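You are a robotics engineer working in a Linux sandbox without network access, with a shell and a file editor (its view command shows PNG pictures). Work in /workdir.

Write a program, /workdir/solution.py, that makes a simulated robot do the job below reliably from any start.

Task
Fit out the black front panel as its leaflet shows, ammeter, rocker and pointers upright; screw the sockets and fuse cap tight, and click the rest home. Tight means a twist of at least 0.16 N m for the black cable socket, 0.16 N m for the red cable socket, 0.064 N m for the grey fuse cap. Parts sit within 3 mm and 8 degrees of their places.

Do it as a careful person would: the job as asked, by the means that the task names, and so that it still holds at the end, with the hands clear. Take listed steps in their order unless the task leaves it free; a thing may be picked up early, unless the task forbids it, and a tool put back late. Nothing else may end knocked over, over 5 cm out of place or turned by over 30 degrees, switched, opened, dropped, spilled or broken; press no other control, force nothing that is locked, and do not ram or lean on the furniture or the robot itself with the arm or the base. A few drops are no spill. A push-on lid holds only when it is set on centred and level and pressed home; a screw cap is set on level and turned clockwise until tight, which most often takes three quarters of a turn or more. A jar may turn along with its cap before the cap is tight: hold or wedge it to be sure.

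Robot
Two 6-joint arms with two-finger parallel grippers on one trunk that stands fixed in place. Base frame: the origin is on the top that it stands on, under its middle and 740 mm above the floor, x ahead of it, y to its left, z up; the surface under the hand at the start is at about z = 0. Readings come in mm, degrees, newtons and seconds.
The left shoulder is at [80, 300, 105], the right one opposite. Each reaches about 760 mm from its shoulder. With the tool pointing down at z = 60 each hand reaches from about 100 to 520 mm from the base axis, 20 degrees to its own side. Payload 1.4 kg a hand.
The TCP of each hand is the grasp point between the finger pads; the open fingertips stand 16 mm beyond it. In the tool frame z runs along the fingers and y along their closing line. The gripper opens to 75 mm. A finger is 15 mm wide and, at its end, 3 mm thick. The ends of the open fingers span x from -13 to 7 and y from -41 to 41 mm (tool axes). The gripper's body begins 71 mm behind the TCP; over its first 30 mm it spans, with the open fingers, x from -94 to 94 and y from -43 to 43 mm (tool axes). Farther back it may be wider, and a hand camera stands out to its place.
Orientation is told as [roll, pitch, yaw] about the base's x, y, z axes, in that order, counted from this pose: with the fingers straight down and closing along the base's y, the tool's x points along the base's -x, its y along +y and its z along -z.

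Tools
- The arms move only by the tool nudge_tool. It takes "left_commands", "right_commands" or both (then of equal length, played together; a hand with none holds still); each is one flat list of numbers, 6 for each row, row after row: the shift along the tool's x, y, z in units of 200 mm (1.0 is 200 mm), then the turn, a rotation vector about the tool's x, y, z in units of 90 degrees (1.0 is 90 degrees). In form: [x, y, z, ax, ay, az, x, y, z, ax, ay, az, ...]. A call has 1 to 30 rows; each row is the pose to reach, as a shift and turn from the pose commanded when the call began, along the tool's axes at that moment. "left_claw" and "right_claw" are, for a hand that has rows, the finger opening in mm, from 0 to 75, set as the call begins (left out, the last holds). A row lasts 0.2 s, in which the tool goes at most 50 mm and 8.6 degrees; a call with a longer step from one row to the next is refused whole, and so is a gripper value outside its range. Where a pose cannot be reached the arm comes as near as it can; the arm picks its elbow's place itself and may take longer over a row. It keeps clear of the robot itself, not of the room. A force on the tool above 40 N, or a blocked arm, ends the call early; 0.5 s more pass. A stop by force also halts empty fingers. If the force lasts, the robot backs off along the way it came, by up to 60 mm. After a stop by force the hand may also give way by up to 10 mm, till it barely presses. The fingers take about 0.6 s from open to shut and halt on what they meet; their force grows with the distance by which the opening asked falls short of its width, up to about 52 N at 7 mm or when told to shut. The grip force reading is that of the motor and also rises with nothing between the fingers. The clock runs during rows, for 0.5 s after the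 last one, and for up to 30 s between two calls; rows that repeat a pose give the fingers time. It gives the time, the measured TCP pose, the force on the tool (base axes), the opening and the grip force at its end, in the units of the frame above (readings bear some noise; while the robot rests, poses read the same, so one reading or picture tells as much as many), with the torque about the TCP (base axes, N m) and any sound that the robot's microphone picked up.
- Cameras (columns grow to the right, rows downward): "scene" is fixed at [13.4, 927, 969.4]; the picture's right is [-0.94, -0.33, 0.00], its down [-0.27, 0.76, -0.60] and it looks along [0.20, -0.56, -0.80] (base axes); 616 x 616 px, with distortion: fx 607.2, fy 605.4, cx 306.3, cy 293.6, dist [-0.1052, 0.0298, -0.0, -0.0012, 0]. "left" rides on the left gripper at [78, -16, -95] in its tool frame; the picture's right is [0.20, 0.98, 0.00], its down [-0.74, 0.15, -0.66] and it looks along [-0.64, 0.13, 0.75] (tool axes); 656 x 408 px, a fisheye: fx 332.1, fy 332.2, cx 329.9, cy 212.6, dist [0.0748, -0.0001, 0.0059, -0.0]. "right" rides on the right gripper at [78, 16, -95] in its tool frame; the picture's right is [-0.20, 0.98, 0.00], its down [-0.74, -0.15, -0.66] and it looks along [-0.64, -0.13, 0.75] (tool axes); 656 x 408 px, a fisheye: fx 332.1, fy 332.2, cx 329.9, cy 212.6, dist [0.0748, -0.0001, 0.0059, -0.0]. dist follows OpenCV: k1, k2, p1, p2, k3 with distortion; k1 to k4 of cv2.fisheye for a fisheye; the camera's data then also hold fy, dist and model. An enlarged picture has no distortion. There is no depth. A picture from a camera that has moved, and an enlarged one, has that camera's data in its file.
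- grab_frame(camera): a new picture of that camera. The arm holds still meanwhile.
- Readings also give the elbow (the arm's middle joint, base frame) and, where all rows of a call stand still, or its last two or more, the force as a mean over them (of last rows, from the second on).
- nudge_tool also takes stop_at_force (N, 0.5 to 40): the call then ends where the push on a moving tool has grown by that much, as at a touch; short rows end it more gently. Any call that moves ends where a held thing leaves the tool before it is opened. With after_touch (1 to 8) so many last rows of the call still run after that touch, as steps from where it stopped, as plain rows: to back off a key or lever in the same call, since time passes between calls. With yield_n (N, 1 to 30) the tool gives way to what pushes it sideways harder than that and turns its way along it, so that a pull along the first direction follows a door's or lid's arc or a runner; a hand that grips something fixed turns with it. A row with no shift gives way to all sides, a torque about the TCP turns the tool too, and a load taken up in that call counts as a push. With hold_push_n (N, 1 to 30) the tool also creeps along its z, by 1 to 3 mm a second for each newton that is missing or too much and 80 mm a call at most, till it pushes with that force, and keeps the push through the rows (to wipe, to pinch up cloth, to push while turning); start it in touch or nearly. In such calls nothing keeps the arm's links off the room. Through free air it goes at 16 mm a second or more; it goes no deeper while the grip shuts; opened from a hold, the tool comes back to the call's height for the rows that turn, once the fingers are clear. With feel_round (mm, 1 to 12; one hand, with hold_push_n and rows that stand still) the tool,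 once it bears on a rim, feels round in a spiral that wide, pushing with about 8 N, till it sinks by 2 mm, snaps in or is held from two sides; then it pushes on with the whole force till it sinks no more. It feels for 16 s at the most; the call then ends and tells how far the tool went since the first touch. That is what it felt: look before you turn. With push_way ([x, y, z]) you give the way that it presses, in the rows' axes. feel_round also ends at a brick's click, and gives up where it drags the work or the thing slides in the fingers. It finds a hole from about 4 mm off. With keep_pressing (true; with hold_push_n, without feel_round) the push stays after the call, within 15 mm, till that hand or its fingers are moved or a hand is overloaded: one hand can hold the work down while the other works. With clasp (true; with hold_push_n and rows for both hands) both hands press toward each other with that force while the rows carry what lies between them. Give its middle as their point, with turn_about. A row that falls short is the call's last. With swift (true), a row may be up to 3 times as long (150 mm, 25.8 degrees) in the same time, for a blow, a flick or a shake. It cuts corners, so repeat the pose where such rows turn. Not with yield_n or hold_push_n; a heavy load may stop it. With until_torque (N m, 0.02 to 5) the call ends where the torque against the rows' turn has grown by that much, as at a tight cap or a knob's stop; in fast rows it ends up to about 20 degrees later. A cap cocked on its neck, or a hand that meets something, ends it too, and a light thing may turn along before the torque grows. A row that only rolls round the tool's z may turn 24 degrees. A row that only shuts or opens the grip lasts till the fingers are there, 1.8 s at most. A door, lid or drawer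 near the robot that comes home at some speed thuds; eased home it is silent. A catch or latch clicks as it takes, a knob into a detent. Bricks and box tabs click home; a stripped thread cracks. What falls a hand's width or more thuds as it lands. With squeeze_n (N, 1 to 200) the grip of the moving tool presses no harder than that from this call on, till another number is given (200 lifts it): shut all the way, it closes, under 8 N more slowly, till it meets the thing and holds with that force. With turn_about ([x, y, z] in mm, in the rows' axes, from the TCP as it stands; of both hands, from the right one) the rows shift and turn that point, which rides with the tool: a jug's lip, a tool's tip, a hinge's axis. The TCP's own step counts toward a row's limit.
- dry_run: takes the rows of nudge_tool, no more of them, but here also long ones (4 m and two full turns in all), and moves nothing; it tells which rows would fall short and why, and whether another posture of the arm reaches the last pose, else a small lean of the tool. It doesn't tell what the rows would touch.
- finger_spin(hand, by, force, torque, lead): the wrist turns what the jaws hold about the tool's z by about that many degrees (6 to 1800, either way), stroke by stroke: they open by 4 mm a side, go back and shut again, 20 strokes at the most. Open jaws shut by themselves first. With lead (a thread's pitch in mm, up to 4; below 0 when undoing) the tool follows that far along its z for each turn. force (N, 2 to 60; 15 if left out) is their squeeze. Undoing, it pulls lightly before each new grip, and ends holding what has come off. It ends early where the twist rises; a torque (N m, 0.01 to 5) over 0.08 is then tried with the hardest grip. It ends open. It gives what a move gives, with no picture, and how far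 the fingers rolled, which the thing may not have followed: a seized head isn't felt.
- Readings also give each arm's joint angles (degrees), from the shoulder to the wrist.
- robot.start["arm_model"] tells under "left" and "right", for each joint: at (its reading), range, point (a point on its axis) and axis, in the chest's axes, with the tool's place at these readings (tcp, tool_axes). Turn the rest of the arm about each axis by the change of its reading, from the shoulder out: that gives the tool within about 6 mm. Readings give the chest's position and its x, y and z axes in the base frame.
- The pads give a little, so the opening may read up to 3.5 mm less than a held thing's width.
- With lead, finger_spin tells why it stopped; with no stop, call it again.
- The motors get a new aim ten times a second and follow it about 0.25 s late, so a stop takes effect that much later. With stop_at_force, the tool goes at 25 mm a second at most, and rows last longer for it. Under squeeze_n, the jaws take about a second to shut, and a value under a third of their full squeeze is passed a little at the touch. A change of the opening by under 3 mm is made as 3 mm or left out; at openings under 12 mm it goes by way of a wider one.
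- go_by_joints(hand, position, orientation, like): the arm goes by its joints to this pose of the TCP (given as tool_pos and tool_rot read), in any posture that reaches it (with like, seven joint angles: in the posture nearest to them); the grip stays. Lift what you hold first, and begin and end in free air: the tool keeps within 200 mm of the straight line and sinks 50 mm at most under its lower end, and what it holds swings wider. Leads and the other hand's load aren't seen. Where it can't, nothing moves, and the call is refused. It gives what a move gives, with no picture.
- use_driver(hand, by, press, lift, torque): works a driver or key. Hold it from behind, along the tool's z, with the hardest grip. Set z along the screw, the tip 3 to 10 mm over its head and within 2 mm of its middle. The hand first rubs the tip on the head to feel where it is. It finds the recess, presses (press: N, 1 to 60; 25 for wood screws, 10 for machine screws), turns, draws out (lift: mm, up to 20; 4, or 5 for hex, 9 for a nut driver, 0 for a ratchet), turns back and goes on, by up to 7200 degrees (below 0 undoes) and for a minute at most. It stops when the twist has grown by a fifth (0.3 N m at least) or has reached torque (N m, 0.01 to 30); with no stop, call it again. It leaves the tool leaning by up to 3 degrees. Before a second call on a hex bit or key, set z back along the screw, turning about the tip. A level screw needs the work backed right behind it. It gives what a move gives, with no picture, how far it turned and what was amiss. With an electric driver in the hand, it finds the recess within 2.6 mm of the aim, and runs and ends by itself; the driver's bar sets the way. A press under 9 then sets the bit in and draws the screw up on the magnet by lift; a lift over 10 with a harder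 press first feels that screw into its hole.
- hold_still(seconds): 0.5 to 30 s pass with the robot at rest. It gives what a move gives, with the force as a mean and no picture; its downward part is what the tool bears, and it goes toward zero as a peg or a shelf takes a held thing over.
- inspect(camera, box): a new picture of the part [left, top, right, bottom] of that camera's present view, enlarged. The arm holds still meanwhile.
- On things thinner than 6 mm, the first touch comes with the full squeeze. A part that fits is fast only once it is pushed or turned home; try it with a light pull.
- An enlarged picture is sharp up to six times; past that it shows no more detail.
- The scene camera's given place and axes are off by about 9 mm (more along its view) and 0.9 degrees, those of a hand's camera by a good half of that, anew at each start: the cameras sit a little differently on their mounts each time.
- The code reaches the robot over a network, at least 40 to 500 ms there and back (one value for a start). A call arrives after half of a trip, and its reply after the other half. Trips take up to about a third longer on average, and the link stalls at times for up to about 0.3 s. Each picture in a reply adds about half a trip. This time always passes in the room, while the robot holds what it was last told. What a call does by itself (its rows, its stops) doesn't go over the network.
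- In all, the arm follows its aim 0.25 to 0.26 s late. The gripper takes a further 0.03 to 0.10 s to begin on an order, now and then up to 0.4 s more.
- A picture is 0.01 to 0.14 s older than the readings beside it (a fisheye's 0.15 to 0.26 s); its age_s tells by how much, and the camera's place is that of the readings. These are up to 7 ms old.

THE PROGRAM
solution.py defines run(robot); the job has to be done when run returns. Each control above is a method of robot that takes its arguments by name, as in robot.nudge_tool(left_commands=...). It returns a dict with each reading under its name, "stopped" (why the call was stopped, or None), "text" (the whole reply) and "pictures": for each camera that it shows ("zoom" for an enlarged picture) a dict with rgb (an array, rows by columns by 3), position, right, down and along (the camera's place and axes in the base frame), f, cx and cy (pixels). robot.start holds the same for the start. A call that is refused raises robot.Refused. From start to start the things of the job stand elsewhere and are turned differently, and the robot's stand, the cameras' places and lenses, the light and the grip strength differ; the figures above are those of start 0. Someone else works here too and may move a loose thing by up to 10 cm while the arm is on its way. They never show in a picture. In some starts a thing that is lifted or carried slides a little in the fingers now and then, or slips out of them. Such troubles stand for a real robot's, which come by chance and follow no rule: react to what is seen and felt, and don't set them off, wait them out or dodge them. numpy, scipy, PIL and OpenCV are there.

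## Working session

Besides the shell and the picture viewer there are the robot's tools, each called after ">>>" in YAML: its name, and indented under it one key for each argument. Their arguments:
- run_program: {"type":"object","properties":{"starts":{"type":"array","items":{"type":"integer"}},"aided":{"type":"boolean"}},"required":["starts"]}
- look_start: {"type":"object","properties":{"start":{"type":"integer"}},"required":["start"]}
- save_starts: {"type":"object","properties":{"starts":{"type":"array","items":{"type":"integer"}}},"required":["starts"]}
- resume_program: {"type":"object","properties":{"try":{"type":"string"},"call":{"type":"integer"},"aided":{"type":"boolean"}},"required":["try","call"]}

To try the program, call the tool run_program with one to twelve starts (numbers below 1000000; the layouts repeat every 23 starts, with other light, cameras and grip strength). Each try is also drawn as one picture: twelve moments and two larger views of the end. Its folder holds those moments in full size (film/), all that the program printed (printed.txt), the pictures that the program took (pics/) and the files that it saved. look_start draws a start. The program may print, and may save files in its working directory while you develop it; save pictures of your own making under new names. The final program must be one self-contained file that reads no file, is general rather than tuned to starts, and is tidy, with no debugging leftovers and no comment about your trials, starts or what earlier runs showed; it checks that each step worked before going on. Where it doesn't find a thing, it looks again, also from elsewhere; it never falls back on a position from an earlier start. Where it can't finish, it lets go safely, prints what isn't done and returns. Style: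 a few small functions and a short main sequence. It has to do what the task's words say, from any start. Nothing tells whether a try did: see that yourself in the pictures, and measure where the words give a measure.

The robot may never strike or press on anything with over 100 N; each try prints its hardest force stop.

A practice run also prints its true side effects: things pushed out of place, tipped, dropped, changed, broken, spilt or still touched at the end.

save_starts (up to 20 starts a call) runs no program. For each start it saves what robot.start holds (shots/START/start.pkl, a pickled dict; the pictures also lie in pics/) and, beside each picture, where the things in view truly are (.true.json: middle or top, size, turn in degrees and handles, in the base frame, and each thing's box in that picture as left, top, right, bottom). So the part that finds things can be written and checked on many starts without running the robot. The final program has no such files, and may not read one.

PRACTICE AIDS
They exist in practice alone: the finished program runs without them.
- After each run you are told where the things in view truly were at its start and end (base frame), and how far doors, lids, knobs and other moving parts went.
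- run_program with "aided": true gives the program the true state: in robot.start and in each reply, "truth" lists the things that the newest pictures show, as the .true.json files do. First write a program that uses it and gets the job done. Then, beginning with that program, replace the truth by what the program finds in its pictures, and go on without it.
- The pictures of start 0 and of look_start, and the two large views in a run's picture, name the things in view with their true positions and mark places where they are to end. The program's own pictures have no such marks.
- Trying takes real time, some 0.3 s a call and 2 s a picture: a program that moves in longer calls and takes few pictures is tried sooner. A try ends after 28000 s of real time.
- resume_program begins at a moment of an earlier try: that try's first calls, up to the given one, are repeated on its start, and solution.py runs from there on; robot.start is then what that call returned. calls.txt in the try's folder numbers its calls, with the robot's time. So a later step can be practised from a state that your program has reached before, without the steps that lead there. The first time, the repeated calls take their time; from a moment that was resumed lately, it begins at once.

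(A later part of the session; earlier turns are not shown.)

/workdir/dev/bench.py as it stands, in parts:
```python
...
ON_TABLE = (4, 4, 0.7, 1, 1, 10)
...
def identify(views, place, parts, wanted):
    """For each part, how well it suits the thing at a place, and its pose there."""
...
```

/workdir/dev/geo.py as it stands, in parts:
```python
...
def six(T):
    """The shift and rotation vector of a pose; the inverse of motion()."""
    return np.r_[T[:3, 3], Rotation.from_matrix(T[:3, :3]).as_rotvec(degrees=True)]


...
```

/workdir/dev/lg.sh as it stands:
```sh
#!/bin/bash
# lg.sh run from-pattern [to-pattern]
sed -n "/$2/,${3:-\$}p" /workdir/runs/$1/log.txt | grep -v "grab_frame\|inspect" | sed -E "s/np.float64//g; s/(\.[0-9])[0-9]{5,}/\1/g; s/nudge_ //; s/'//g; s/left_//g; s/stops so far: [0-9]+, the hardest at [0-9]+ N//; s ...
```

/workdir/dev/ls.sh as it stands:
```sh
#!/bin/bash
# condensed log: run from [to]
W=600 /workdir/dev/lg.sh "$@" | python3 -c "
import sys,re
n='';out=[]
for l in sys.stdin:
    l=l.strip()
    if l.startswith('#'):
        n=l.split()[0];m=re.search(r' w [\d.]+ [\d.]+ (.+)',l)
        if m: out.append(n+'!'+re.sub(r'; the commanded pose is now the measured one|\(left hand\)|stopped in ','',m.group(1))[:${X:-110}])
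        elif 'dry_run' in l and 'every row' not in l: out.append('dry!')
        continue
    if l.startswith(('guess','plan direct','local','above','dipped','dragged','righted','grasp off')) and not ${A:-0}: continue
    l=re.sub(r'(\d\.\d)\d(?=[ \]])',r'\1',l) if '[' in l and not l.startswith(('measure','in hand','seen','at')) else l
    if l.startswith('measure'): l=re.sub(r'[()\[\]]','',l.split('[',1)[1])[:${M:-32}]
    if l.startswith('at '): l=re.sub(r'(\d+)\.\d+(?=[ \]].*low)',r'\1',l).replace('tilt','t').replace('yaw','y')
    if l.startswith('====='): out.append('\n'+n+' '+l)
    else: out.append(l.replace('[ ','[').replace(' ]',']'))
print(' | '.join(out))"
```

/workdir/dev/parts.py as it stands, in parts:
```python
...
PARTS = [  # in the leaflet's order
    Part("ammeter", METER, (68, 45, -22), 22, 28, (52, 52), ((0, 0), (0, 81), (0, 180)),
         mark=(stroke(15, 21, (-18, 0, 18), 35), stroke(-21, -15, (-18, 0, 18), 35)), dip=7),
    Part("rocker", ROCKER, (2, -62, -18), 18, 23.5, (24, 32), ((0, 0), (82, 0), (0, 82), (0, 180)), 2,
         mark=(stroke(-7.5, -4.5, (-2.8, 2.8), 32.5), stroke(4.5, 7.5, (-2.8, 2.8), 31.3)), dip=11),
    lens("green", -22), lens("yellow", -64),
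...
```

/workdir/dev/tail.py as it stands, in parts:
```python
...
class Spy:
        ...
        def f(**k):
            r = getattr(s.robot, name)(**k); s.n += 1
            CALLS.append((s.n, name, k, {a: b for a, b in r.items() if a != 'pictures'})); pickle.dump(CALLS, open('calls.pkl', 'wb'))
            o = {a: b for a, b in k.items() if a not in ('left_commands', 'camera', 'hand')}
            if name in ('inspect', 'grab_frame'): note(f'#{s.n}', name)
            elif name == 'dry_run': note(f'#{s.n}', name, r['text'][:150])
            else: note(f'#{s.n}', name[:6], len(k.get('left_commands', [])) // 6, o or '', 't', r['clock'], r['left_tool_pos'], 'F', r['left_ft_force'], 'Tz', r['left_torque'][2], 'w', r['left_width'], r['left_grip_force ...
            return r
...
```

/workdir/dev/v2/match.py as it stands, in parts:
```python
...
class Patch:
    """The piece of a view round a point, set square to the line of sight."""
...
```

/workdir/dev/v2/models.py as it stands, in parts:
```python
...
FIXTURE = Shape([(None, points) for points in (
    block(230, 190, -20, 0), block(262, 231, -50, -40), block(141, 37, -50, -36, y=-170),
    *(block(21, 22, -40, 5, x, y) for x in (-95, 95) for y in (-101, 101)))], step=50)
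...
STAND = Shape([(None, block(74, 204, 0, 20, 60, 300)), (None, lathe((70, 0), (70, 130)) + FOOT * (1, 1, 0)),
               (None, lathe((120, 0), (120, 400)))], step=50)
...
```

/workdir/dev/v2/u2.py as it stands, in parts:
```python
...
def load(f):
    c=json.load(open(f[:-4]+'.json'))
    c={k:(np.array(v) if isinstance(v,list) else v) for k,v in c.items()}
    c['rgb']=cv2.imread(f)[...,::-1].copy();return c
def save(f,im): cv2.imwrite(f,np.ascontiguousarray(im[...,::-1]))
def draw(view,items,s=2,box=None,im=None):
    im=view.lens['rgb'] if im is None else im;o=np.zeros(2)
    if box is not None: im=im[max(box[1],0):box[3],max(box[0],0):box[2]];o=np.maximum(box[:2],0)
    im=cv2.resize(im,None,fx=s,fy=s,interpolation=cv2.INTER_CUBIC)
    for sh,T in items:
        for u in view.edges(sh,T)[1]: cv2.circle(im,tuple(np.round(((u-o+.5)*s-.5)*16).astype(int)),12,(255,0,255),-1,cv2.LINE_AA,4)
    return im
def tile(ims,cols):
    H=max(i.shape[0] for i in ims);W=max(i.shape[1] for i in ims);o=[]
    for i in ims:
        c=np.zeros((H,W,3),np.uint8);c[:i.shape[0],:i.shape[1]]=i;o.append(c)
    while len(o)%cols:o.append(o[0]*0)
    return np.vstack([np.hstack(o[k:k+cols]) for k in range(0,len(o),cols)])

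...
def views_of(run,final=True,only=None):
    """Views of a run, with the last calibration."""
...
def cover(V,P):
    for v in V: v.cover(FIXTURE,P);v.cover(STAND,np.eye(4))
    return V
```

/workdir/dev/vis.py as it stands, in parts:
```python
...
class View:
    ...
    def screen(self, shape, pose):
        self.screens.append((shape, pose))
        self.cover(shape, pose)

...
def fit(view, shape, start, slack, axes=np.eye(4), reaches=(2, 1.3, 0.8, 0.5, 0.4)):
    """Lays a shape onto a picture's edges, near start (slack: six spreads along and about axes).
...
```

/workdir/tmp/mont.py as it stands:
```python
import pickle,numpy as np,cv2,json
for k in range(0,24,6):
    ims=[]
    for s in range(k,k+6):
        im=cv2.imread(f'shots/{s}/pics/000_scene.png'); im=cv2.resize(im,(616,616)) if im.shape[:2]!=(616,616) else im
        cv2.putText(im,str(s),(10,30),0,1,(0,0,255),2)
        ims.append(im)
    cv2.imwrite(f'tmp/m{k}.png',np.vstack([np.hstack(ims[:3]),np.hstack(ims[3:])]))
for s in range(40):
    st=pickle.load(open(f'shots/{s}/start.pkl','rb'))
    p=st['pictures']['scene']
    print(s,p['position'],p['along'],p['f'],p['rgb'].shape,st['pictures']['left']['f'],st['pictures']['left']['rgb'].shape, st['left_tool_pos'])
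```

```bash
cd /workdir; A=1 dev/ls.sh 023_start16 "PANEL" | cut -c1-3500
```

```text
PANEL [328.9 448.9 50. 0. 0. -0.1] [-0. -0.3 -0.1 -0.9 -1.0 0.0 0.0 0.0 0.6 0.4 5.4 -3.6 1.8 -0.2 0.4 0.2 0.0 -0.1 -0.1] | leaflet [162. 15. -50. 0. 0. -0.] | guess red knob 0.6 [143.9 618.7 10.6] 1.0 -126.0 | guess blue knob 0.5 [204.4 279.2 10.6] 1.0 -105.0 | guess rocker 0.5 [372.8 225.7 16.5] 1.0 -45.0 | guess green lens 0.5 [176.4 225.1 7.8] -0.0 -75.0 | guess black socket 0.4 [385.5 708.6 16.3] 1.0 0.0 | guess ammeter 0.4 [367.0 625.2 17.3] 1.0 75.0 | guess red socket 0.4 [434.1 259.7 16.3] 1.0 0.0 | guess fuse cap 0.4 [437.8 589.2 9.7] 1.0 0.0 | guess fuse 0.3 [281.8 143.3 19.] 1.0 0.0 | guess yellow lens 0.3 [162.3 409.5 7.8] -0.0 -150.0 | 
#33 ===== ammeter | ammeter 0.4 fuse 0.13 yellow len | at [36 177 -31] low 0.85 t 1.0 y 70.54 0.7 | plan 5.3 4.1 lean 10.0 tilt 10.8 pad [-0. 0. 28.] open 66.0 direct | shows 1.0 | confirm [-1.0 -0.0 0.9] [0.4 0.1 0.1] 0.5 0.62 | grasp off [-0. 0.3 0.6 -0.1 -0.0 -0.0] | in hand [-0.1 0.23 0.8 -0.09 -0.95 -0.02] 0.64 lean 9.05 pad [0.65 -0.27 26.56] | in hand [0.01 -0.02 -0.1 0.01 0.1 -0.03] 0.66 lean 9.15 pad [0.6 -0.25 26.66] | local [2.0 -0.8 1.3] [0.3 -0.3 -0.2] 0.86 | above 45 [3.6 2.2 8.6 4.9 -5.0 -0.1] | dipped 45 [3.7 2.7 1.0 5.0 -5.1 -0.] | wiggled 45 [-2.9 -2.4 -5.8 -0.9 1.9 0.0] | sunk 45 [-1.9 -0.3 -17.6 -0.3 1.2 -0.1] | sunk 45 [-1.0 -0.1 -20.2 0.0 0.4 0.0] | eased 45 [-1.1 0.5 -19.9 0.1 0.2 0.1] | touch [0.0 0.9 -1.3 -0.5 0.2 0.2] | #64!heard: snap | pressed 20 [-1.6 -0.2 2.0 0.3 -0.2 0.1] | DONE ammeter 0 | seen [-2.21 1.64 1.85 2.39 0.17 1.01] 0.46 | 
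#67 ===== rocker | rocker 0.51 red knob 0.21 fuse c | at [43 -225 -34] low -0.85 t 1.0 y -49.28 0.52 | plan 3.9 2.7 lean 0.0 tilt 0.9 pad [-0. 0. 23.5] open 38.0 direct | shows 1.0 | confirm [0.7 1.4 0.3] [0.4 0.4 0.2] 0.5 0.62 | grasp off [0.6 -0.1 0.6 0.1 0.5 -0.1] | in hand [-0.02 0.33 2.88 0.36 -0.76 0.28] 0.63 lean -0.76 pad [-0.32 -0.2 19.99] | in hand [0.26 0.03 -0.19 0.13 -1.16 -0.16] 0.6 lean -1.92 pad [-0.17 -0.19 20.19] | local [-0.3 -0.1 -0.4] [0.0 -0.1 0.1] 0.86 | above 45 [2.7 3.1 8.2 7.6 -7.9 0.1] | dipped 45 [5.6 4.6 1.5 8.2 -8.4 0.0] | wiggled 45 [-0.8 -2.3 -4.3 -0.8 1.3 -0.5] | sunk 45 [0.9 -0.2 -12.5 -0.2 0.4 -0.4] | sunk 45 [1.3 0.0 -14.9 0.0 0.1 -0.2] | eased 45 [0.7 0.2 -14.5 0.1 0.2 -0.2] | touch [-0.6 -0.1 -1.5 0.4 -0.5 -0.1] | pressed 20 [-1.6 0.2 0.1 -0.1 -0.0 -0.2] | #97!heard: snap | pressed 27 [-0.4 1.0 2.1 -0.2 0.1 -0.2] | DONE rocker 0 | seen [0.27 0.42 -0.98 2.28 2.08 2.14] 0.41 | 
#100 ===== green lens | green lens 0.47 fuse 0.13 fuse c | at [-152 -225 -42] low -0.62 t -0.09 y -71.52 0.55 | plan 25.0 11.3 lean -125.0 tilt -29.9 pad [0. -0. 23.5] open 29.7 detour | shows 1.0 | confirm [-0.8 0.3 -0.8] [0.5 0.2 0.1] 0.5 0.66 | grasp off [-0.2 -1.3 -2.1 0.2 -0.1 0.1] | in hand [-0.15 -0.42 -0.05 -0.26 0.72 0.04] 0.79 lean -125.71 pad [-1.73 0.32 22.11] | down off [0.2 -0.2 1.2 0.1 0.2 -0.1] at [108.9 494.3 7.8] -0.09 | green lens 0.3 fuse 0.14 fuse ca | at [-213 59 -42] low -0.03 t -0.09 y 152.92 0.37 | plan 7.6 4.4 lean 95.0 tilt -0.4 pad [0. -0. 23.5] open 29.7 direct | shows 1.0 | confirm [1.8 -0.0 -0.7] [-4.8 0.4 -0.4] 0.4 0.7 | grasp off [0.6 0.1 -0.4 -0.1 -0.1 -0.1] | in hand [-0.23 0.41 -0.68 0.23 -1.13 0.07] 0.79 lean 93.87 pad [0.35 -0.32 23.52] | folded [21.1 -2.7 50.2] -6.51 | in hand [-21.38 0.14 15.96 0.26 70.46 -0.41] 0.83 lean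 70.46 pad [0.14 -0.29 23.01] | folded [22.0 -2.3 47.4] -5.57 | in hand [-21.62 0.18 15.4 0.06 70.51 -0.52] 0.8 lean 70.51 pad [0.09 -0.34 23.06] | folded [22.1 -3.2 46.9] -5.88 | in hand [-21.67 0.12 15.35 -0.01 70.31 -0.47] 0.81 lean 70.31 pad [0.08 -0.37 23.09] | folded [22.2 -1.1 48.0] -5.86 | in hand [-21.68 0.11 15.28 0.07 70.1 -0.46] 0.81 lean 70.1 pad [0.07 -0.35 23.12] | down off [0.1 -1.0 -0.6 -0.0 0.3 -0.2] at [108.9 494.3 7.8] -0.09 | green lens 0.44 fuse 0.11 fuse c | at [-216 47 -42] low -0.66 t -0.08 y -13.28 0.62 | plan 9.4 6.6 lean 85.0 tilt -9.8 pad [0. -0. 23.5] open 29.7 direct | shows 1.0 | confirm [-0.6 -1.9 -0.7] [0.1 0.3 0.0] 0.5 0.74 | grasp off [-0.9 -0.8 -0.8 0.1 0.0 -0.0] | in hand [-0.45 -0.16 -0.11 -1.26 -0.15 -0.05] 0.83 lean 84.85 pad [-0.19 -0.38 24.61] | folded [9.9 -0.1 55.2] -9.06 | in hand [-2.62 0.57 0.92 1.32 4.66 0.09] 0.78 lean 4.66 pad [0.49 -0.4 23.83] | in hand [-0.18 -0.01 0.25 0.1 -0.18 0.04] 0.76 lean 4.49 pad [0.75 -0.35 23.57] | local [0.3 0.2 0.3] [0.1 -0.2 0.1] 0.82 | above 0 [2.1 -0.1 9.3 -0.0 -11.9 0.1] | dipped 0 [1.4 -0.0 -2.4 -0.0 -12.2 0.1] | wiggled 0 [-1.7 -0.4 -11.5 0.2 1.2 -0.4] | sunk 0 [-0.1 -0.9 -12.5 0.0 -0.5 -0.3] | eased 0 [-0.0 -0.7 -12.0 0.0 -0.5 -0.3] | touch [0.4 -1.9 -1.9 0.6 0.3 -0.2] | #197!heard: snap | pressed 20 [-1.4 0.2 1.1 -0.4 -0.0 -0.0] | DONE green lens 0 | 
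#199 ===== yellow lens | yellow lens 0.47 fuse cap 0.18 f | at [-166 -36 -42] low -0.87 t -0.1 y -150.65 0.73 | plan 27.0 7.9 lean -44.0 tilt 0.0 pad [0. 0. 14.9] open 43.9 detour | shows 1.0 | confirm [-1.2 -0.0 -0.4] [1.1 -0.5 0.1] 0.4 0.68 | grasp off [-0.8 0.3 -0.2 -0.2 0.3 0.3] | in hand [-1.15 -0.23 -0.3 -0.49 -0.35 -0.29] 0.81 lean 54.73 pad [1.01 0.94 15.25] | down off [-0.1 0.4 0.3 0.0 -0.2 0.0] at [183.3 164.2 7.8] 0.01 | yellow lens 0.49 fuse 0.14 fuse  | at [-146 -285 -43] low -0.85 t -0.09 y 74.46 0.63 | plan 9.6 6.5 lean 95.0 tilt -0.2 pad [-0. -0. 23.5] open 29.7 direct | shows 1.0 | confirm [-1.3 -0.4 0.1] [0.2 -0.3 0.0] 0.5 0.76 | grasp off [-0.1 0.2 0.1 -0.1 -0.0 0.0] | in hand [-1.01 0.38 -0.76 0.16 -0.28 0.03] 0.8 lean 94.72 pad [1.29 -0.31 24.39] | folded [21.3 -2.9 51.9] -6.51 | in hand [-19.86 0.12 15.08 0.11 62.62 -0.25] 0.79 lean 62.62 pad [1.46 -0.33 23.07] | folded [22.6 -2.7 47.0] -5.05 | in hand [-19.81 0.12 13.81 0.07 62.8 -0.35] 0.75 lean 62.8 pad [1.49 -0.35 23.16] | folded [22.3 -2.3 46.8] -5.45 | in hand [-19.73 0.09 13.73 0.03 62.5 -0.43] 0.76 lean 62.5 pad [1.44 -0.34 23.18] | folded [22.5 -1.9 48.9] -5.65 | in hand [-19.77 0.09 13.67 -0.02 62.34 -0.49] 0.76 lean 62.34 pad [1.42 -0.33 23.2] | down off [2.0 -0.5 -1.2 0.1 0.5 -0.2] at [108.9 494.3 7.8] -0.09 | yellow lens 0.44 fuse 0.11 fuse  | at [-214 45 -42] low -0.49 t -0.08 y -12.83 0.59 | plan 9.3 6.8 lean 80.0 tilt -14.7 pad [-0. -0. 23.5] open 29.7 direct | shows 1.0 | confirm [-1.3 -1.1 -0.6] [0.5 0.3 0.0] 0.5 0.7 | grasp off [0.2 0.6 -0.9 -0.0 0.0 -0.0] | in hand [0.13 0.31 -0.81 -0.02 -0.22 0.03] 0.8 lean 79.78 pad [-0.98 -0.32 24.25] | folded [9.2 0.1 55.0] -8.86 | in hand [-2.6 0.14 0.05 0.34 4.67 -0.] 0.81 lean 4.67 pad [-0.35 -0.31 24.26] | in hand [-0.09 -0.01 0.08 -0.04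 0.05 0.05] 0.79 lean 4.72 pad [-0.28 -0.32 24.18] | local [0.5 -0.7 0.1] [-0. -0.2 0.0] 0.76 | above 0 [1.4 -0.3 9.4 0.2 -12.1 0.0] | dipped 0 [2.1 0.4 -1.9 0.0 -12.5 -0.0] | wiggled 0 [-1.4 0.8 -10.4 0.2 1.2 -0.7] | sunk 0 [0.2 0.3 -12.2 0.0 -0.5 -0.4] | eased 0 [0.3 0.2 -11.7 0.1 -0.5 -0.4] | touch [0.2 1.7 -1.5 -0.3 0.1 0.0] | #292!heard: snap | pressed 20 [-2.3 -0.0 1.1 0.7 -0.4 0.1] | DONE yellow lens 0 | 
#294 ===== black socket | black socket 0.57 fuse cap 0.16  | at [53 261 -32] low 0.63 t 1.0 y -1.9 0.47 | plan 15.8 5.3 lean -15.0 tilt -15.6 pad [-0. 0. 24.] open 47.3 detour | shows 1.0 | confirm [-1.2 -2.8 0.2] [-0.2 -1.0 2.0] 0.5 0.52 | grasp off [-0.4 0.0 0.0 0.1 0.0 -0.2] | in hand [1.44 -0.91 2.48 -1.04 -1.53 0.47] 0.43 lean -16.67 pad [-0.65 0.16 21.42] | down off [0.6 -1.1 0.1 0.2 0.4 0.3] at [183.3 164.2 16.4] 1.0 | black socket 0.59 fuse cap 0.12  | at [-143 -289 -33] low -0.16 t 1.0 y -2.41 0.51 | plan 3.6 2.5 lean 0.0 tilt 0.9 pad [0. -0. 24.] open 47.4 direct | shows 1.0 | confirm [0.4 0.3 0.0] [-0.2 -0.3 -1.2] 0.6 0.52 | grasp off [0.4 0.0 0.9 -0.0 0.0 0.1] | in hand [-0.18 0.7 0.72 1.32 1.68 0.08] 0.55 lean 2.12 pad [-0.78 0.12 22.37] | in hand [0.15 -0.22 0.45 -0.94 -0.88 -0.2] 0.55 lean 0.83 pad [-0.6 -0.02 21.93] | local [0.1 0.8 -0.3] [0.4 -0.1 0.0] 0.7 | above 0 [1. 0.3 8.9 0.0 -9.0 0.1] | dipped 0 [2.8 -0.8 -1.0 0.0 -9.3 0.0] | wiggled 0 [-1.8 -0.9 -8.8 -0.1 1.7 -0.4] | sunk 0 [0.8 -1.8 -11.7 -0.3 0.1 -0.7] | eased 0 [0.6 -0.7 -11.5 -0.3 0.1 -0.6] | arc 29 | #340!row 29 : the torque grew by the amount asked | stroke 28 True [0.0 -0.5 3.9 0.4 -0.0 -0.8] | #348!row 29 : the torque grew by the amount asked | stroke 27 True [0.9 -0.8 -0.1 0.4 0.2 -0.1] | #354!row 29 : the torque grew by the amount asked | stroke 28 True [-0.0 -0.4 0.9 0.4 0.0 -1.2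] | #360!row 4 : the torque grew by the amount asked | stroke 2 True [0.9 -0.3 0.2 0.1 -0.0 -1.6] | #383!row 5 : the torque grew by the amount asked | stroke 3 True [-1.2 -0.2 0.4 -0.1 0.0 2.6] | snug 6.0 1.69 0.54 | DONE black socket 0 | 
#390 ===== red socket | red socket 0.44 red knob 0.12 fu | at [106 -191 -33] low -0.39 t 1.0 y 3.49 0.52 | plan 3.9 2.8 lean 0.0 tilt 0.7 pad [-0. 0. 24.] open 47.3 direct | shows 1.0 | confirm [-1.2 -0.2 0.4] [-0.3 -0.2 2.3] 0.4 0.49 | grasp off [0.2 -0.0 1.9 0.0 0.0 -0.0] | in hand [-0.29 1.29 0.21 1.52 1. -0.03] 0.58 lean 1.81 pad [-0.22 -0.49 21.88] | in hand [0.19 -0.25 0.42 -1.13 -0.7 -0.05] 0.55 lean 0.48 pad [-0.14 -0.66 21.45] | local [1.5 0.2 0.7] [0.1 -0.3 -0.1] 0.76 | above 0 [1.1 0.4 8.2 -0.0 -8.9 -0.0] | dipped 0 [2.1 -1. -1.6 -0.4 -9.2 0.] | wiggled 0 [-1.8 0.8 -7.8 0.4 1.3 -0.5] | sunk 0 [0.1 0.1 -13.3 0.4 0.1 -0.1] | eased 0 [0.0 0.3 -13.2 0.4 0.1 -0.1] | arc 29 | #450!row 29 : the torque grew by the amount asked | stroke 28 True [1.2 -2.3 0.1 0.5 0.2 -2.3] | stroke 28 False [0.3 -1.8 1.9 0.3 0.1 -0.7] | #462!row 29 : the torque grew by the amount asked | stroke 28 True [0.5 -1.5 1.0 0.5 0.2 -1.2] | stroke 28 False [-2.4 -1.9 3.0 -0.0 -0.6 -2.9] | #474!row 22 : the held thing left the tool | MISHAP stopped in row 22 (left hand): the held thing left the tool; the commanded pose is now the measured one | arc 29 | #511!row 9 : the torque grew by the amount asked | stroke 7 True [-3.4 1.4 2.9 -0.7 -0.5 -3.8] | snug 6.0 1.3 0.57 | DONE red socket 1 | 
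#518 ===== fuse | fuse 0.46 fuse cap 0.05 | at [-47 -305 -30] low 0.11 t 1.0 y -1.03 0.69 | plan 3.8 2.5 lean 0.0 tilt 0.9 pad [0. 0. 31.] open 23.7 direct | shows 1.0 | confirm [0.7 1.6 0.3] [-1. 1.7 -3.6] 0.3 0.63 | grasp off [-0.4 -0.1 0.1 -0.1 0.1 -0.2] | in hand [1.31 0.6 0.85 0.01 -1.02 -0.01] 0.74 lean -0.99 pad [-0.38 -0.49 30.03] | in hand [-1.2 -0.37 0.44 -0.26 1.21 0.] 0.72 lean 0.24 pad [0.2 -0.26 29.6] | local [-0.0 0.7 -0.4] [0.2 -0.4 0.0] 0.73 | above 0 [1.2 -0.0 9.1 0.0 -11.4 -0.1] | dipped 0 [1.2 -0.1 -2.5 0.0 -12.0 -0.1] | wiggled 0 [-0.9 -0.9 -10.0 -0.5 0.4 -0.] | sunk 0 [1.9 -0.3 -17.5 -0.6 -0.7 -0.5] | sunk 0 [1.5 -0.6 -24.4 -0.6 -0.7 -0.3] | eased 0 [1. -0.3 -24.3 -0.4 -0.5 -0.0] | touch [0.2 -0.4 -1. -0.0 -0.4 -0.2] | pressed 20 [0.5 0.4 -0.1 -0.1 -0.2 -0.2] | pressed 27 [1.0 0.9 1.2 -0.2 0.1 -0.2] | pressed 34 [2.2 1.1 4.4 -0.2 0.7 -0.2] | seen [0.35 1. 0.08 0.26 0.98 -0.11] 0.76 | DONE fuse 0 | 
#549 ===== fuse cap | fuse cap 0.3 red knob 0.05 | at [107 141 -40] low 0.01 t 1.0 y 1.56 0.5 | plan 7.5 6.2 lean 0.0 tilt -0.1 pad [0. 0. 12.] open 35.6 direct | shows 1.0 | confirm [0. -0.8 0.0] [0.3 -0.6 -0.3] 0.4 0.45 | grasp off [0.1 0.2 0.2 0.0 0.1 0.3] | in hand [-0.44 -0.13 1.86 5.09 5.45 0.12] 0.56 lean -7.45 pad [-0.37 0.88 9.82] | in hand [0.29 -0.45 0.59 -0.68 -0.25 -0.1] 0.58 lean -6.79 pad [-0.62 1.22 9.25] | local [-0.4 1.3 -0.4] [0.0 -0.1 0.1] 0.88 | above 0 [-0.3 0.1 8.7 -0.1 -5.7 0.2] | dipped 0 [-1.3 0.7 -3.5 0.0 -6.3 -0.0] | wiggled 0 [0.4 2.1 -10.2 0.3 0.5 -0.3] | sunk 0 [-0.1 1.7 -10.7 0.8 -0.6 -0.5] | eased 0 [-0.8 0.2 -10.1 0.1 -0.8 -0.2] | arc 29 | stroke 28 False [-2.7 -0.4 2.9 0.3 -0.4 -0.3] | #583!row 29 : the torque grew by the amount asked | stroke 28 True [-1.7 -0.0 1.7 0.5 -0.5 -1.9] | #589!row 11 : the torque grew by the amount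 asked | stroke 9 True [0.2 -0.8 0.7 0.5 0.1 -2.6] | snug 25.5 22.7 0.3 | DONE fuse cap 0 | 
#609 ===== red knob | red knob 0.63 | at [-187 172 -37] low 1.29 t 1.0 y -118.04 0.48 | plan 4.0 2.7 lean 0.0 tilt -0.0 pad [0. -0. 11.] open 44.6 direct | shows 1.0 | confirm [0.9 -0.9 0.3] [0.1 0.2 0.8] 0.6 0.53 | grasp off [0.0 -0.6 -0.0 0. 0.1 -0.2] | in hand [0.44 -0.48 1.8 0.75 0.65 -1.59] 0.48 lean -0.99 pad [-0.5 0.53 9.28] | in hand [-0.06 -0.01 -0. 0.02 0.2 3.98] 0.56 lean -1.14 pad [-0.43 0.58 9.28] | local [0.6 -0.0 0.0] [0.0 -0.3 -0.2] 0.87 | above 0 [-1.5 -0.5 8.0 -0.3 -8.9 -0.3] | dipped 0 [0.3 0.7 3.3 0.4 -9.4 -0.2] | wiggled 0 [0.8 -0.1 -3.7 0.1 0.9 -0.1] | sunk 0 [-1.1 0.7 -9.1 0.3 0.5 -0.4] | eased 0 [-0.6 0.7 -8.7 0.3 0.1 -0.1] | touch [-0.0 -0.5 -1.0 0.1 0.0 0.3] | #636!heard: snap | pressed 20 [-1.0 0.6 1.7 -0.4 -0.2 0.2] | DONE red knob 0 | seen [-0.14 -0.02 0.98 0.45 0.07 -3.08] 0.53 | 
#639 ===== blue knob | blue knob 0.66 | at [-123 -170 -39] low -0.24 t 1.0 y -105.63 0.59 | plan 3.8 2.5 lean 0.0 tilt 0.3 pad [-0. -0. 11.] open 37.8 direct | shows 1.0 | confirm [-0.2 -1.3 -0.2] [0.6 0.3 -6.8] 0.5 0.62 | grasp off [0.2 0.8 -0.6 -0.4 -0.1 -0.0] | in hand [1.4 0.37 -0.29 -0.4 -0.62 6.73] 0.67 lean -0.65 pad [-1.57 -0.26 11.9] | in hand [-2.17 0.08 1.31 0.43 2.7 0.52] 0.63 lean 2.09 pad [0.1 -0.26 10.61] | local [0.0 0.2 0.0] [0.2 -0.1 0.0] 0.84 | above 0 [-1.7 0.3 9.3 0.1 -8.9 0.0] | dipped 0 [-0.9 0.3 -0.3 0.0 -9.4 0.0] | wiggled 0 [1.2 -1.3 -8.8 -0.7 0.7 -0.2] | sunk 0 [0.1 -0.5 -11.5 -0.2 -0.3 -0.3] | eased 0 [-0.1 -0.1 -11.1 -0.1 -0.3 -0.0] | touch [0.3 -0.1 -0.8 -0.2 -0.2 0.0] | #667!heard: snap | pressed 20 [-0.5 -0.7 1.8 0.2 0.1 0.2] | DONE blue knob 0 | seen [-0.08 0.64 -0.73 -0.31 0.55 -4.22] 0.52
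```

```bash
cd /workdir; grep -E "guess|measure|leaflet|=====|DONE|FAILED" runs/023_start0/log.txt | cut -c1-160 | sed -E 's/np.float64//' | head -60
```

```text
[  109] leaflet [150.  12. -50.   0.   0.  -3.]
[  116] guess blue knob 0.55 [426.3  289.63  10.6 ] 1.0 57.0
[  116] guess rocker 0.53 [365.11 228.22  16.52] 1.0 0.0
[  116] guess ammeter 0.48 [385.05 640.23  17.3 ] 1.0 -15.0
[  116] guess red knob 0.47 [273.85 705.99  10.6 ] 1.0 -36.0
[  116] guess green lens 0.42 [131.58 342.9    7.84] -0.09 -120.0
[  116] guess yellow lens 0.42 [456.46 139.46   7.84] -0.09 -135.0
[  116] guess fuse cap 0.42 [163.13 607.72   9.7 ] 1.0 0.0
[  116] guess fuse 0.35 [251.36 163.11  19.  ] 1.0 0.0
[  116] guess black socket 0.29 [405.8  744.85  16.3 ] 1.0 0.0
[  116] guess red socket 0.28 [ 96.75 465.78  16.3 ] 1.0 0.0
[  116] ===== ammeter
[  128] measure ammeter [('ammeter', 0.47), ('rocker', 0.11), ('yellow lens', 0.1)]
[  190] DONE ammeter 0
[  195] ===== rocker
[  204] measure rocker [('rocker', 0.58), ('red knob', 0.36), ('fuse', 0.14)]
[  278] DONE rocker 0
[  283] ===== green lens
[  290] measure green lens [('green lens', 0.15), ('fuse cap', 0.12), ('fuse', 0.09)]
[  344] leaflet [150.  12. -50.   0.   0.  -3.]
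[  348] guess blue knob 0.54 [425.78 288.92  10.6 ] 1.0 57.0
[  348] guess red knob 0.46 [274.85 706.49  10.6 ] 1.0 -39.0
[  348] guess yellow lens 0.43 [456.38 138.27   7.84] -0.09 -135.0
[  348] guess fuse cap 0.42 [161.93 608.01   9.7 ] 1.0 0.0
[  348] guess green lens 0.38 [131.59 342.82   7.84] -0.09 -120.0
[  348] guess fuse 0.34 [249.92 163.59  19.  ] 1.0 0.0
[  348] guess red socket 0.32 [ 97.04 467.53  16.3 ] 1.0 0.0
[  348] guess black socket 0.31 [407.38 746.64  16.3 ] 1.0 0.0
[  357] measure green lens [('green lens', 0.14), ('fuse cap', 0.1), ('fuse', 0.09)]
[  401] leaflet [153.  12. -50.   0.   0.  -2.]
[  404] guess blue knob 0.56 [425.82 289.35  10.6 ] 1.0 51.0
[  404] guess red knob 0.52 [274.63 705.97  10.6 ] 1.0 -34.0
[  404] guess red socket 0.52 [ 97.3  466.81  16.3 ] 1.0 0.0
[  404] guess yellow lens 0.43 [456.45 139.16   7.84] -0.09 -135.0
[  404] guess green lens 0.42 [131.   343.42   7.84] -0.09 -120.0
[  404] guess fuse cap 0.4 [160.56 608.76   9.7 ] 1.0 0.0
[  404] guess fuse 0.37 [251.54 163.04  19.  ] 1.0 0.0
[  404] guess black socket 0.31 [407.31 745.84  16.3 ] 1.0 0.0
[  415] measure green lens [('green lens', 0.18), ('fuse cap', 0.12), ('fuse', 0.09)]
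[  474] leaflet [153.  12. -50.   0.   0.  -2.]
[  477] guess red knob 0.58 [272.61 706.64  10.6 ] 1.0 -34.0
[  477] guess blue knob 0.54 [425.89 288.31  10.6 ] 1.0 61.0
[  477] guess fuse cap 0.44 [161.36 609.1    9.7 ] 1.0 0.0
[  477] guess yellow lens 0.43 [455.67 138.09   7.84] -0.09 -135.0
[  477] guess green lens 0.38 [130.71 342.14   7.84] -0.09 -120.0
[  477] guess black socket 0.31 [404.55 746.89  16.3 ] 1.0 0.0
[  477] guess fuse 0.3 [249.98 163.97  19.  ] 1.0 0.0
[  477] guess red socket 0.22 [ 97.15 466.37  16.3 ] 1.0 0.0
[  488] measure green lens [('green lens', 0.08), ('fuse', 0.06), ('fuse cap', 0.05)]
[  488] guess green lens 0.19 [199.65 338.16  14.95] 1.0 0.0
[  493] measure green lens [('fuse', 0.14)]
[  571] leaflet [150.  12. -50.   0.   0.  -3.]
[  574] guess blue knob 0.55 [425.25 288.22  10.6 ] 1.0 55.0
[  574] guess red knob 0.47 [274.83 706.5   10.6 ] 1.0 -40.0
[  574] guess green lens 0.43 [131.55 342.83   7.84] -0.09 -120.0
[  574] guess yellow lens 0.42 [456.36 138.32   7.84] -0.09 -135.0
[  574] guess fuse cap 0.41 [163.14 607.68   9.7 ] 1.0 0.0
[  574] guess fuse 0.35 [251.35 163.11  19.  ] 1.0 0.0
[  574] guess black socket 0.3 [407.42 745.44  16.3 ] 1.0 0.0
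[  574] guess red socket 0.3 [ 96.95 466.53  16.3 ] 1.0 0.0
```

```bash
cd /workdir; ls runs/023_start0 | head -30 | tr '\n' ' '; ls runs/023_start0/pics | head -50 | tr '\n' ' '; grep -n -B4 "measure green" runs/023_start0/log.txt | head -12 | cut -c1-200; cat dev/mont.py; cat dev/u2.py
```

```text
calls.pkl calls.txt film film.png log.txt pics printed.txt recs.pkl s036_ammeter.png s038_ammeter.png s044_ammeter.png s046_ammeter.png s068_ammeter.png s071_rocker.png s074_rocker.png s079_rocker.png s081_rocker.png s102_rocker.png s1064_fuse.png s1066_fuse.png s1071_fuse.png s1074_fuse.png s1094_fuse.png s1096_fusecap.png s1098_fusecap.png s1103_fusecap.png s1105_fusecap.png s1115_fusecap.png s1211_redknob.png s1213_redknob.png 000_left.json 000_left.png 000_right.json 000_right.png 000_scene.json 000_scene.png 002_left.json 002_left.png 005_left.json 005_left.png 008_left.json 008_left.png 010_left.json 010_left.png 013_left.json 013_left.png 016_left.json 016_left.png 018_left.json 018_left.png 021_left.json 021_left.png 024_left.json 024_left.png 026_left.json 026_left.png 029_left.json 029_left.png 031_left.json 031_left.png 034_left.json 034_left.png 037_left.json 037_left.png 039_left.json 039_left.png 042_left.json 042_left.png 044_left.json 044_left.png 048_zoom.json 048_zoom.png 050_zoom.json 050_zoom.png 058_zoom.json 058_zoom.png 060_zoom.json 060_zoom.png 061_left.json 061_left.png 163-[  283] seen [ 1.08 -0.19 -1.05  0.39 -0.45 -0.19] 0.43
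164-[  283] ===== green lens
165-[  288] #103 nudge_ 12 {'left_claw': 75} t 223.6 [145.4, 310.1, 94.9] F [1.6, 0.7, 0.8] Tz 0.0 w 75.1 0.1 
166-[  290] #104 inspect
167:[  290] measure green lens [('green lens', 0.15), ('fuse cap', 0.12), ('fuse', 0.09)]
--
193-[  348] guess red socket 0.32 [ 97.04 467.53  16.3 ] 1.0 0.0
194-[  348] guess black socket 0.31 [407.38 746.64  16.3 ] 1.0 0.0
195-[  354] #123 nudge_ 15 {'left_claw': 75} t 271.1 [143.9, 306.6, 93.0] F [1.3, 0.4, 0.4] Tz -0.02 w 75.1 0.0 
196-[  356] #124 inspect
197:[  357] measure green lens [('green lens', 0.14), ('fuse cap', 0.1), ('fuse', 0.09)]
--
import sys,cv2,numpy as np
# mont.py out cols scale files...
out,cols,sc=sys.argv[1],int(sys.argv[2]),float(sys.argv[3]);fs=sys.argv[4:]
ims=[cv2.imread(f) for f in fs]
H=max(i.shape[0] for i in ims);W=max(i.shape[1] for i in ims)
o=[]
for f,i in zip(fs,ims):
    c=np.zeros((H,W,3),np.uint8);c[:i.shape[0],:i.shape[1]]=i
    c=cv2.resize(c,None,fx=sc,fy=sc,interpolation=cv2.INTER_AREA if sc<1 else cv2.INTER_CUBIC)
    cv2.putText(c,f.split('/')[-1][:-4][:28],(4,14),0,.5,(255,0,255),1,cv2.LINE_AA);o.append(c)
while len(o)%cols:o.append(o[0]*0)
cv2.imwrite(out,np.vstack([np.hstack(o[k:k+cols]) for k in range(0,len(o),cols)]))
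import pickle,json,glob,sys,time
for f in ('geo','kin','vis','models'): exec(open(f'/workdir/dev/{f}.py').read())
np.set_printoptions(precision=2,suppress=True,linewidth=170)
def campose(c):
    T=np.eye(4);T[:3,:3]=Rotation.from_matrix(np.array([c['right'],c['down'],c['along']]).T).as_matrix();T[:3,3]=c['position'];return T
def toolpose(r):
    T=shift(*r['left_tool_pos']);T[:3,:3]=Rotation.from_euler('xyz',r['left_tool_rot'],degrees=True).as_matrix()@np.diag([-1.,1,-1]);return T
def load(f):
    c=json.load(open(f[:-4]+'.json'))
    c={k:(np.array(v) if isinstance(v,list) else v) for k,v in c.items()}
    c['rgb']=cv2.imread(f)[...,::-1].copy();return c
def save(f,im): cv2.imwrite(f,np.ascontiguousarray(im[...,::-1]))
def draw(view,items,s=2,box=None,im=None):
    im=view.lens['rgb'] if im is None else im;o=np.zeros(2)
    if box is not None: im=im[max(box[1],0):box[3],max(box[0],0):box[2]];o=np.maximum(box[:2],0)
    im=cv2.resize(im,None,fx=s,fy=s,interpolation=cv2.INTER_CUBIC)
    for sh,T in items:
        for u in view.edges(sh,T)[1]: cv2.circle(im,tuple(np.round(((u-o+.5)*s-.5)*16).astype(int)),12,(255,0,255),-1,cv2.LINE_AA,4)
    return im
def tile(ims,cols):
    H=max(i.shape[0] for i in ims);W=max(i.shape[1] for i in ims);o=[]
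    for i in ims:
        c=np.zeros((H,W,3),np.uint8);c[:i.shape[0],:i.shape[1]]=i;o.append(c)
    while len(o)%cols:o.append(o[0]*0)
    return np.vstack([np.hstack(o[k:k+cols]) for k in range(0,len(o),cols)])

from scipy.spatial import cKDTree
def fit_params(build,x0,sig,reaches=(2,1,.6,.4,.3),step=.02,verbose=True):
    """build(x)-> list of (view,shape,pose)"""
    x0=np.array(x0,float);x=x0.copy();sig=np.array(sig,float)
    for reach in reaches:
        data=[]
        for v,sh,T in build(x):
            m=match_edges(v,sh,T,reach);p,n,aim,w,spread=m
            u=v.pixels(apply(T,p));data.append((u+n*(aim-(u*n).sum(1))[:,None],n,w,spread))
        def res(x):
            o=[]
            for (v,sh,T),(m,n,w,spread) in zip(build(x),data):
                _,u,a,_=v.edges(sh,T)
                f=lambda n:np.c_[n[:,0]**2-n[:,1]**2,2*n[:,0]*n[:,1]]*15
                _,i=cKDTree(np.c_[u,f(a)]).query(np.c_[m,f(n)]);o.append(((m-u[i])*a[i]).sum(1)*np.sign((a[i]*n).sum(1))/spread)
            return np.concatenate(o)
        w=np.concatenate([d[2] for d in data]);e=res(x)
        J=np.array([np.clip((res(x+step*d)-e)/step,-60,60) for d in np.eye(len(x))]).T;dx=np.zeros(len(x));Pm=np.diag(3/sig**2)
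        for _ in range(8):
            t=w/(1+(e+J@dx)**2);dx=-np.linalg.solve((J.T*t)@J+Pm,(J.T*t)@e+Pm@(x-x0))
        x+=dx
    if verbose: print('support',np.mean(w*(abs(e+J@dx)<2)).round(2),'sd',np.sqrt(np.diag(inv((J.T*t)@J+Pm))))
    return x
for f in ('parts','match','arm','panel','bench','plan'): exec(open(f'/workdir/dev/{f}.py').read())
def note(*a): print(*a)
def views_of(run,final=True,only=None):
    """Views of a run, with the last calibration."""
    recs=pickle.load(open(f'/workdir/runs/{run}/recs.pkl','rb'))
    files=[f for f in sorted(glob.glob(f'/workdir/runs/{run}/pics/*.png')) if not f.split('/')[-1].startswith('000')]
    files=files[-len(recs):]
    V=[];E=np.r_[recs[-1]['errors'],-2,0,0][:19]
    for r,f in zip(recs,files):
        if only is not None and r['n'] not in only: continue
        lens=dict(r['lens'],rgb=cv2.imread(f)[...,::-1].copy())
        cam,pose=r['camera'],r['pose']
        if final:
            M=inv(pose)@cam@inv(motion(r['errors'][10:16]));pose=true_tool(r['read'],E);cam=pose@M@motion(E[10:16])
        v=View(lens,cam,[(FINGERS[s],pose@shift(y=s*r['width']/2)) for s in FINGERS]);v.tag=r['tag'];v.n=r['n'];v.pose=pose;v.file=f;v.width=r['width'];V.append(v)
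    return V
def rect(v,P,z,xr,yr,s=2):
    xs=np.arange(xr[1],xr[0],-1/s);ys=np.arange(yr[1],yr[0],-1/s)
    c=apply(P,np.stack(np.meshgrid(xs,ys,[z],indexing='ij'),-1).reshape(-1,3))
    u=v.pixels(c).reshape(len(xs),-1,2).astype(np.float32)
    im=cv2.remap(v.lens['rgb'],u[...,0],u[...,1],cv2.INTER_CUBIC)
    for x in range(-1000,1000,50):
        i=int((xr[1]-x)*s);j=int((yr[1]-x)*s)
        if 0<=i<im.shape[0]: im[i,::4]=(255,0,255);cv2.putText(im,str(x),(0,i),0,.35,(255,255,0))
        if 0<=j<im.shape[1]: im[::4,j]=(255,0,255);cv2.putText(im,str(x),(j,10),0,.35,(255,255,0))
    return im
NAMES=dict(zip([p.name for p in PARTS],['ammeter','mains rocker','green lamp lens','yellow lamp lens','black cable socket','red cable socket','panel fuse','grey fuse cap','red pointer knob','blue pointer knob']))
LAY=pickle.load(open('/workdir/tmp/layouts.pkl','rb'))
def cover(V,P):
    for v in V: v.cover(FIXTURE,P);v.cover(STAND,np.eye(4))
    return V
```

```bash
cd /workdir; cat > tmp/pic.py <<'E'
import pickle,glob,sys
def pic(run,n):
    recs=pickle.load(open(f'/workdir/runs/{run}/recs.pkl','rb'))
    files=sorted([f for f in glob.glob(f'/workdir/runs/{run}/pics/*.png') if not f.split('/')[-1].startswith('000')],key=lambda f:int(f.split('/')[-1].split('_')[0]))
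    if len(files)!=len(recs): print('mismatch',len(files),len(recs),file=sys.stderr)
    return files[[r['n'] for r in recs].index(n)]
if __name__=='__main__':
    print(*[pic(sys.argv[1],int(n)) for n in sys.argv[2:]])
E
sed -i "s|files=\[f for f in sorted(glob.glob(f'/workdir/runs/{run}/pics/\*.png')) if|files=[f for f in sorted(glob.glob(f'/workdir/runs/{run}/pics/*.png'),key=lambda f:int(f.split('/')[-1].split('_')[0])) if|; s|files=files\[-len(recs):\]|files=files[:len(recs)]|" dev/u2.py
grep -B1 "measure green" runs/023_start0/log.txt | grep inspect | head -5; grep -B1 "measure rocker" runs/023_start13/log.txt | head -9;  grep "guess rocker" runs/023_start13/log.txt | head -5; python3 tmp/pic.py 023_start0 104
```

```text
[  290] #104 inspect
[  356] #124 inspect
[  415] #144 inspect
[  487] #164 inspect
[  493] #166 inspect
[  199] #70 inspect
[  199] measure rocker [('rocker', 0.24), ('fuse cap', 0.11), ('black socket', 0.1)]
--
[  269] #91 inspect
[  269] measure rocker [('rocker', 0.28), ('black socket', 0.12), ('yellow lens', 0.12)]
--
[  343] #111 inspect
[  343] measure rocker [('rocker', 0.26), ('fuse cap', 0.1), ('yellow lens', 0.1)]
--
[  115] guess rocker 0.38 [436.64 261.22  11.71] 0.14 60.0
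[  255] guess rocker 0.37 [436.13 260.35  11.71] 0.14 60.0
[  331] guess rocker 0.35 [437.   260.72  11.71] 0.14 60.0
[  399] guess rocker 0.35 [436.32 261.54  11.71] 0.14 60.0
[  483] guess rocker 0.39 [436.67 261.04  11.71] 0.14 60.0
/workdir/runs/023_start0/pics/130_zoom.png
```

```bash
cd /workdir; python3 dev/mont.py tmp/m.png 3 0.6 $(python3 tmp/pic.py 023_start0 104 124 144) $(python3 tmp/pic.py 023_start13 70 91 111); python3 -c "
import cv2;print(cv2.imread('/workdir/tmp/m.png').shape)"
```

```text
(788, 1182, 3)
```

View /workdir/tmp/m.png

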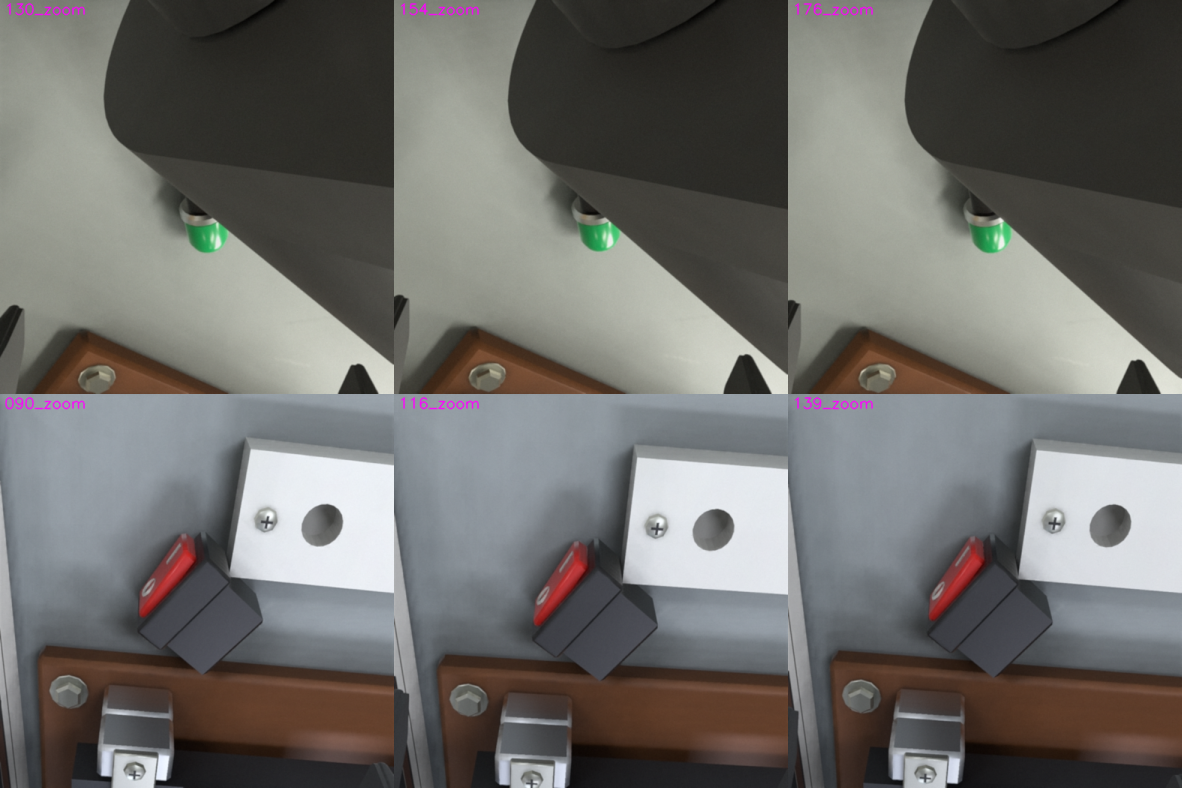

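```bash
cd /workdir; cat > tmp/d1.py <<'E'
exec(open('/workdir/dev/u2.py').read())
run='023_start13'
st=pickle.load(open(sorted(glob.glob(f'/workdir/runs/{run}/state*.pkl'))[0],'rb'));P=st['panel']
print(six(P))
ims=[]
for v in views_of(run,only=[70,91]):
    v.screen(FIXTURE,P);v.cover(STAND,np.eye(4));part=PARTS[1]
    place=np.array([436.6,261.2,11.7])
    f=sorted(identify([v],place,PARTS[1:],part),key=lambda m:-m[0])
    s,p,T=f[0];T2,sup=fit(v,p.shape,T,ON_TABLE);print(s,p.name,six(T),sup,six(inv(T)@T2))
    pa=Patch(v,place,72)
    ims+=[draw(v,[(p.shape,T),(FIXTURE,P)],0.6),draw(v,[(p.shape,T2)],0.6),cv2.resize(np.uint8(np.dstack([pa.colours['dark'],pa.colours['red'],pa.colours['round']])*pa.clear[...,None]*255),(393,393))]
save('tmp/m.png',tile(ims,3))
E
python3 tmp/d1.py
```

```text
[356.25 401.25  50.     0.     0.     0.39]
0.24084049084763703 rocker [424.89 269.28   9.41  77.44  32.08  36.9 ] 0.21015155 [-1.08  0.52  0.13  0.73  3.43 -0.42]
0.27439318523742307 rocker [422.5  268.69   9.41  73.85  42.64  49.05] 0.16986473 [ 1.01  0.05  0.33  0.24 -1.71 -0.52]
```

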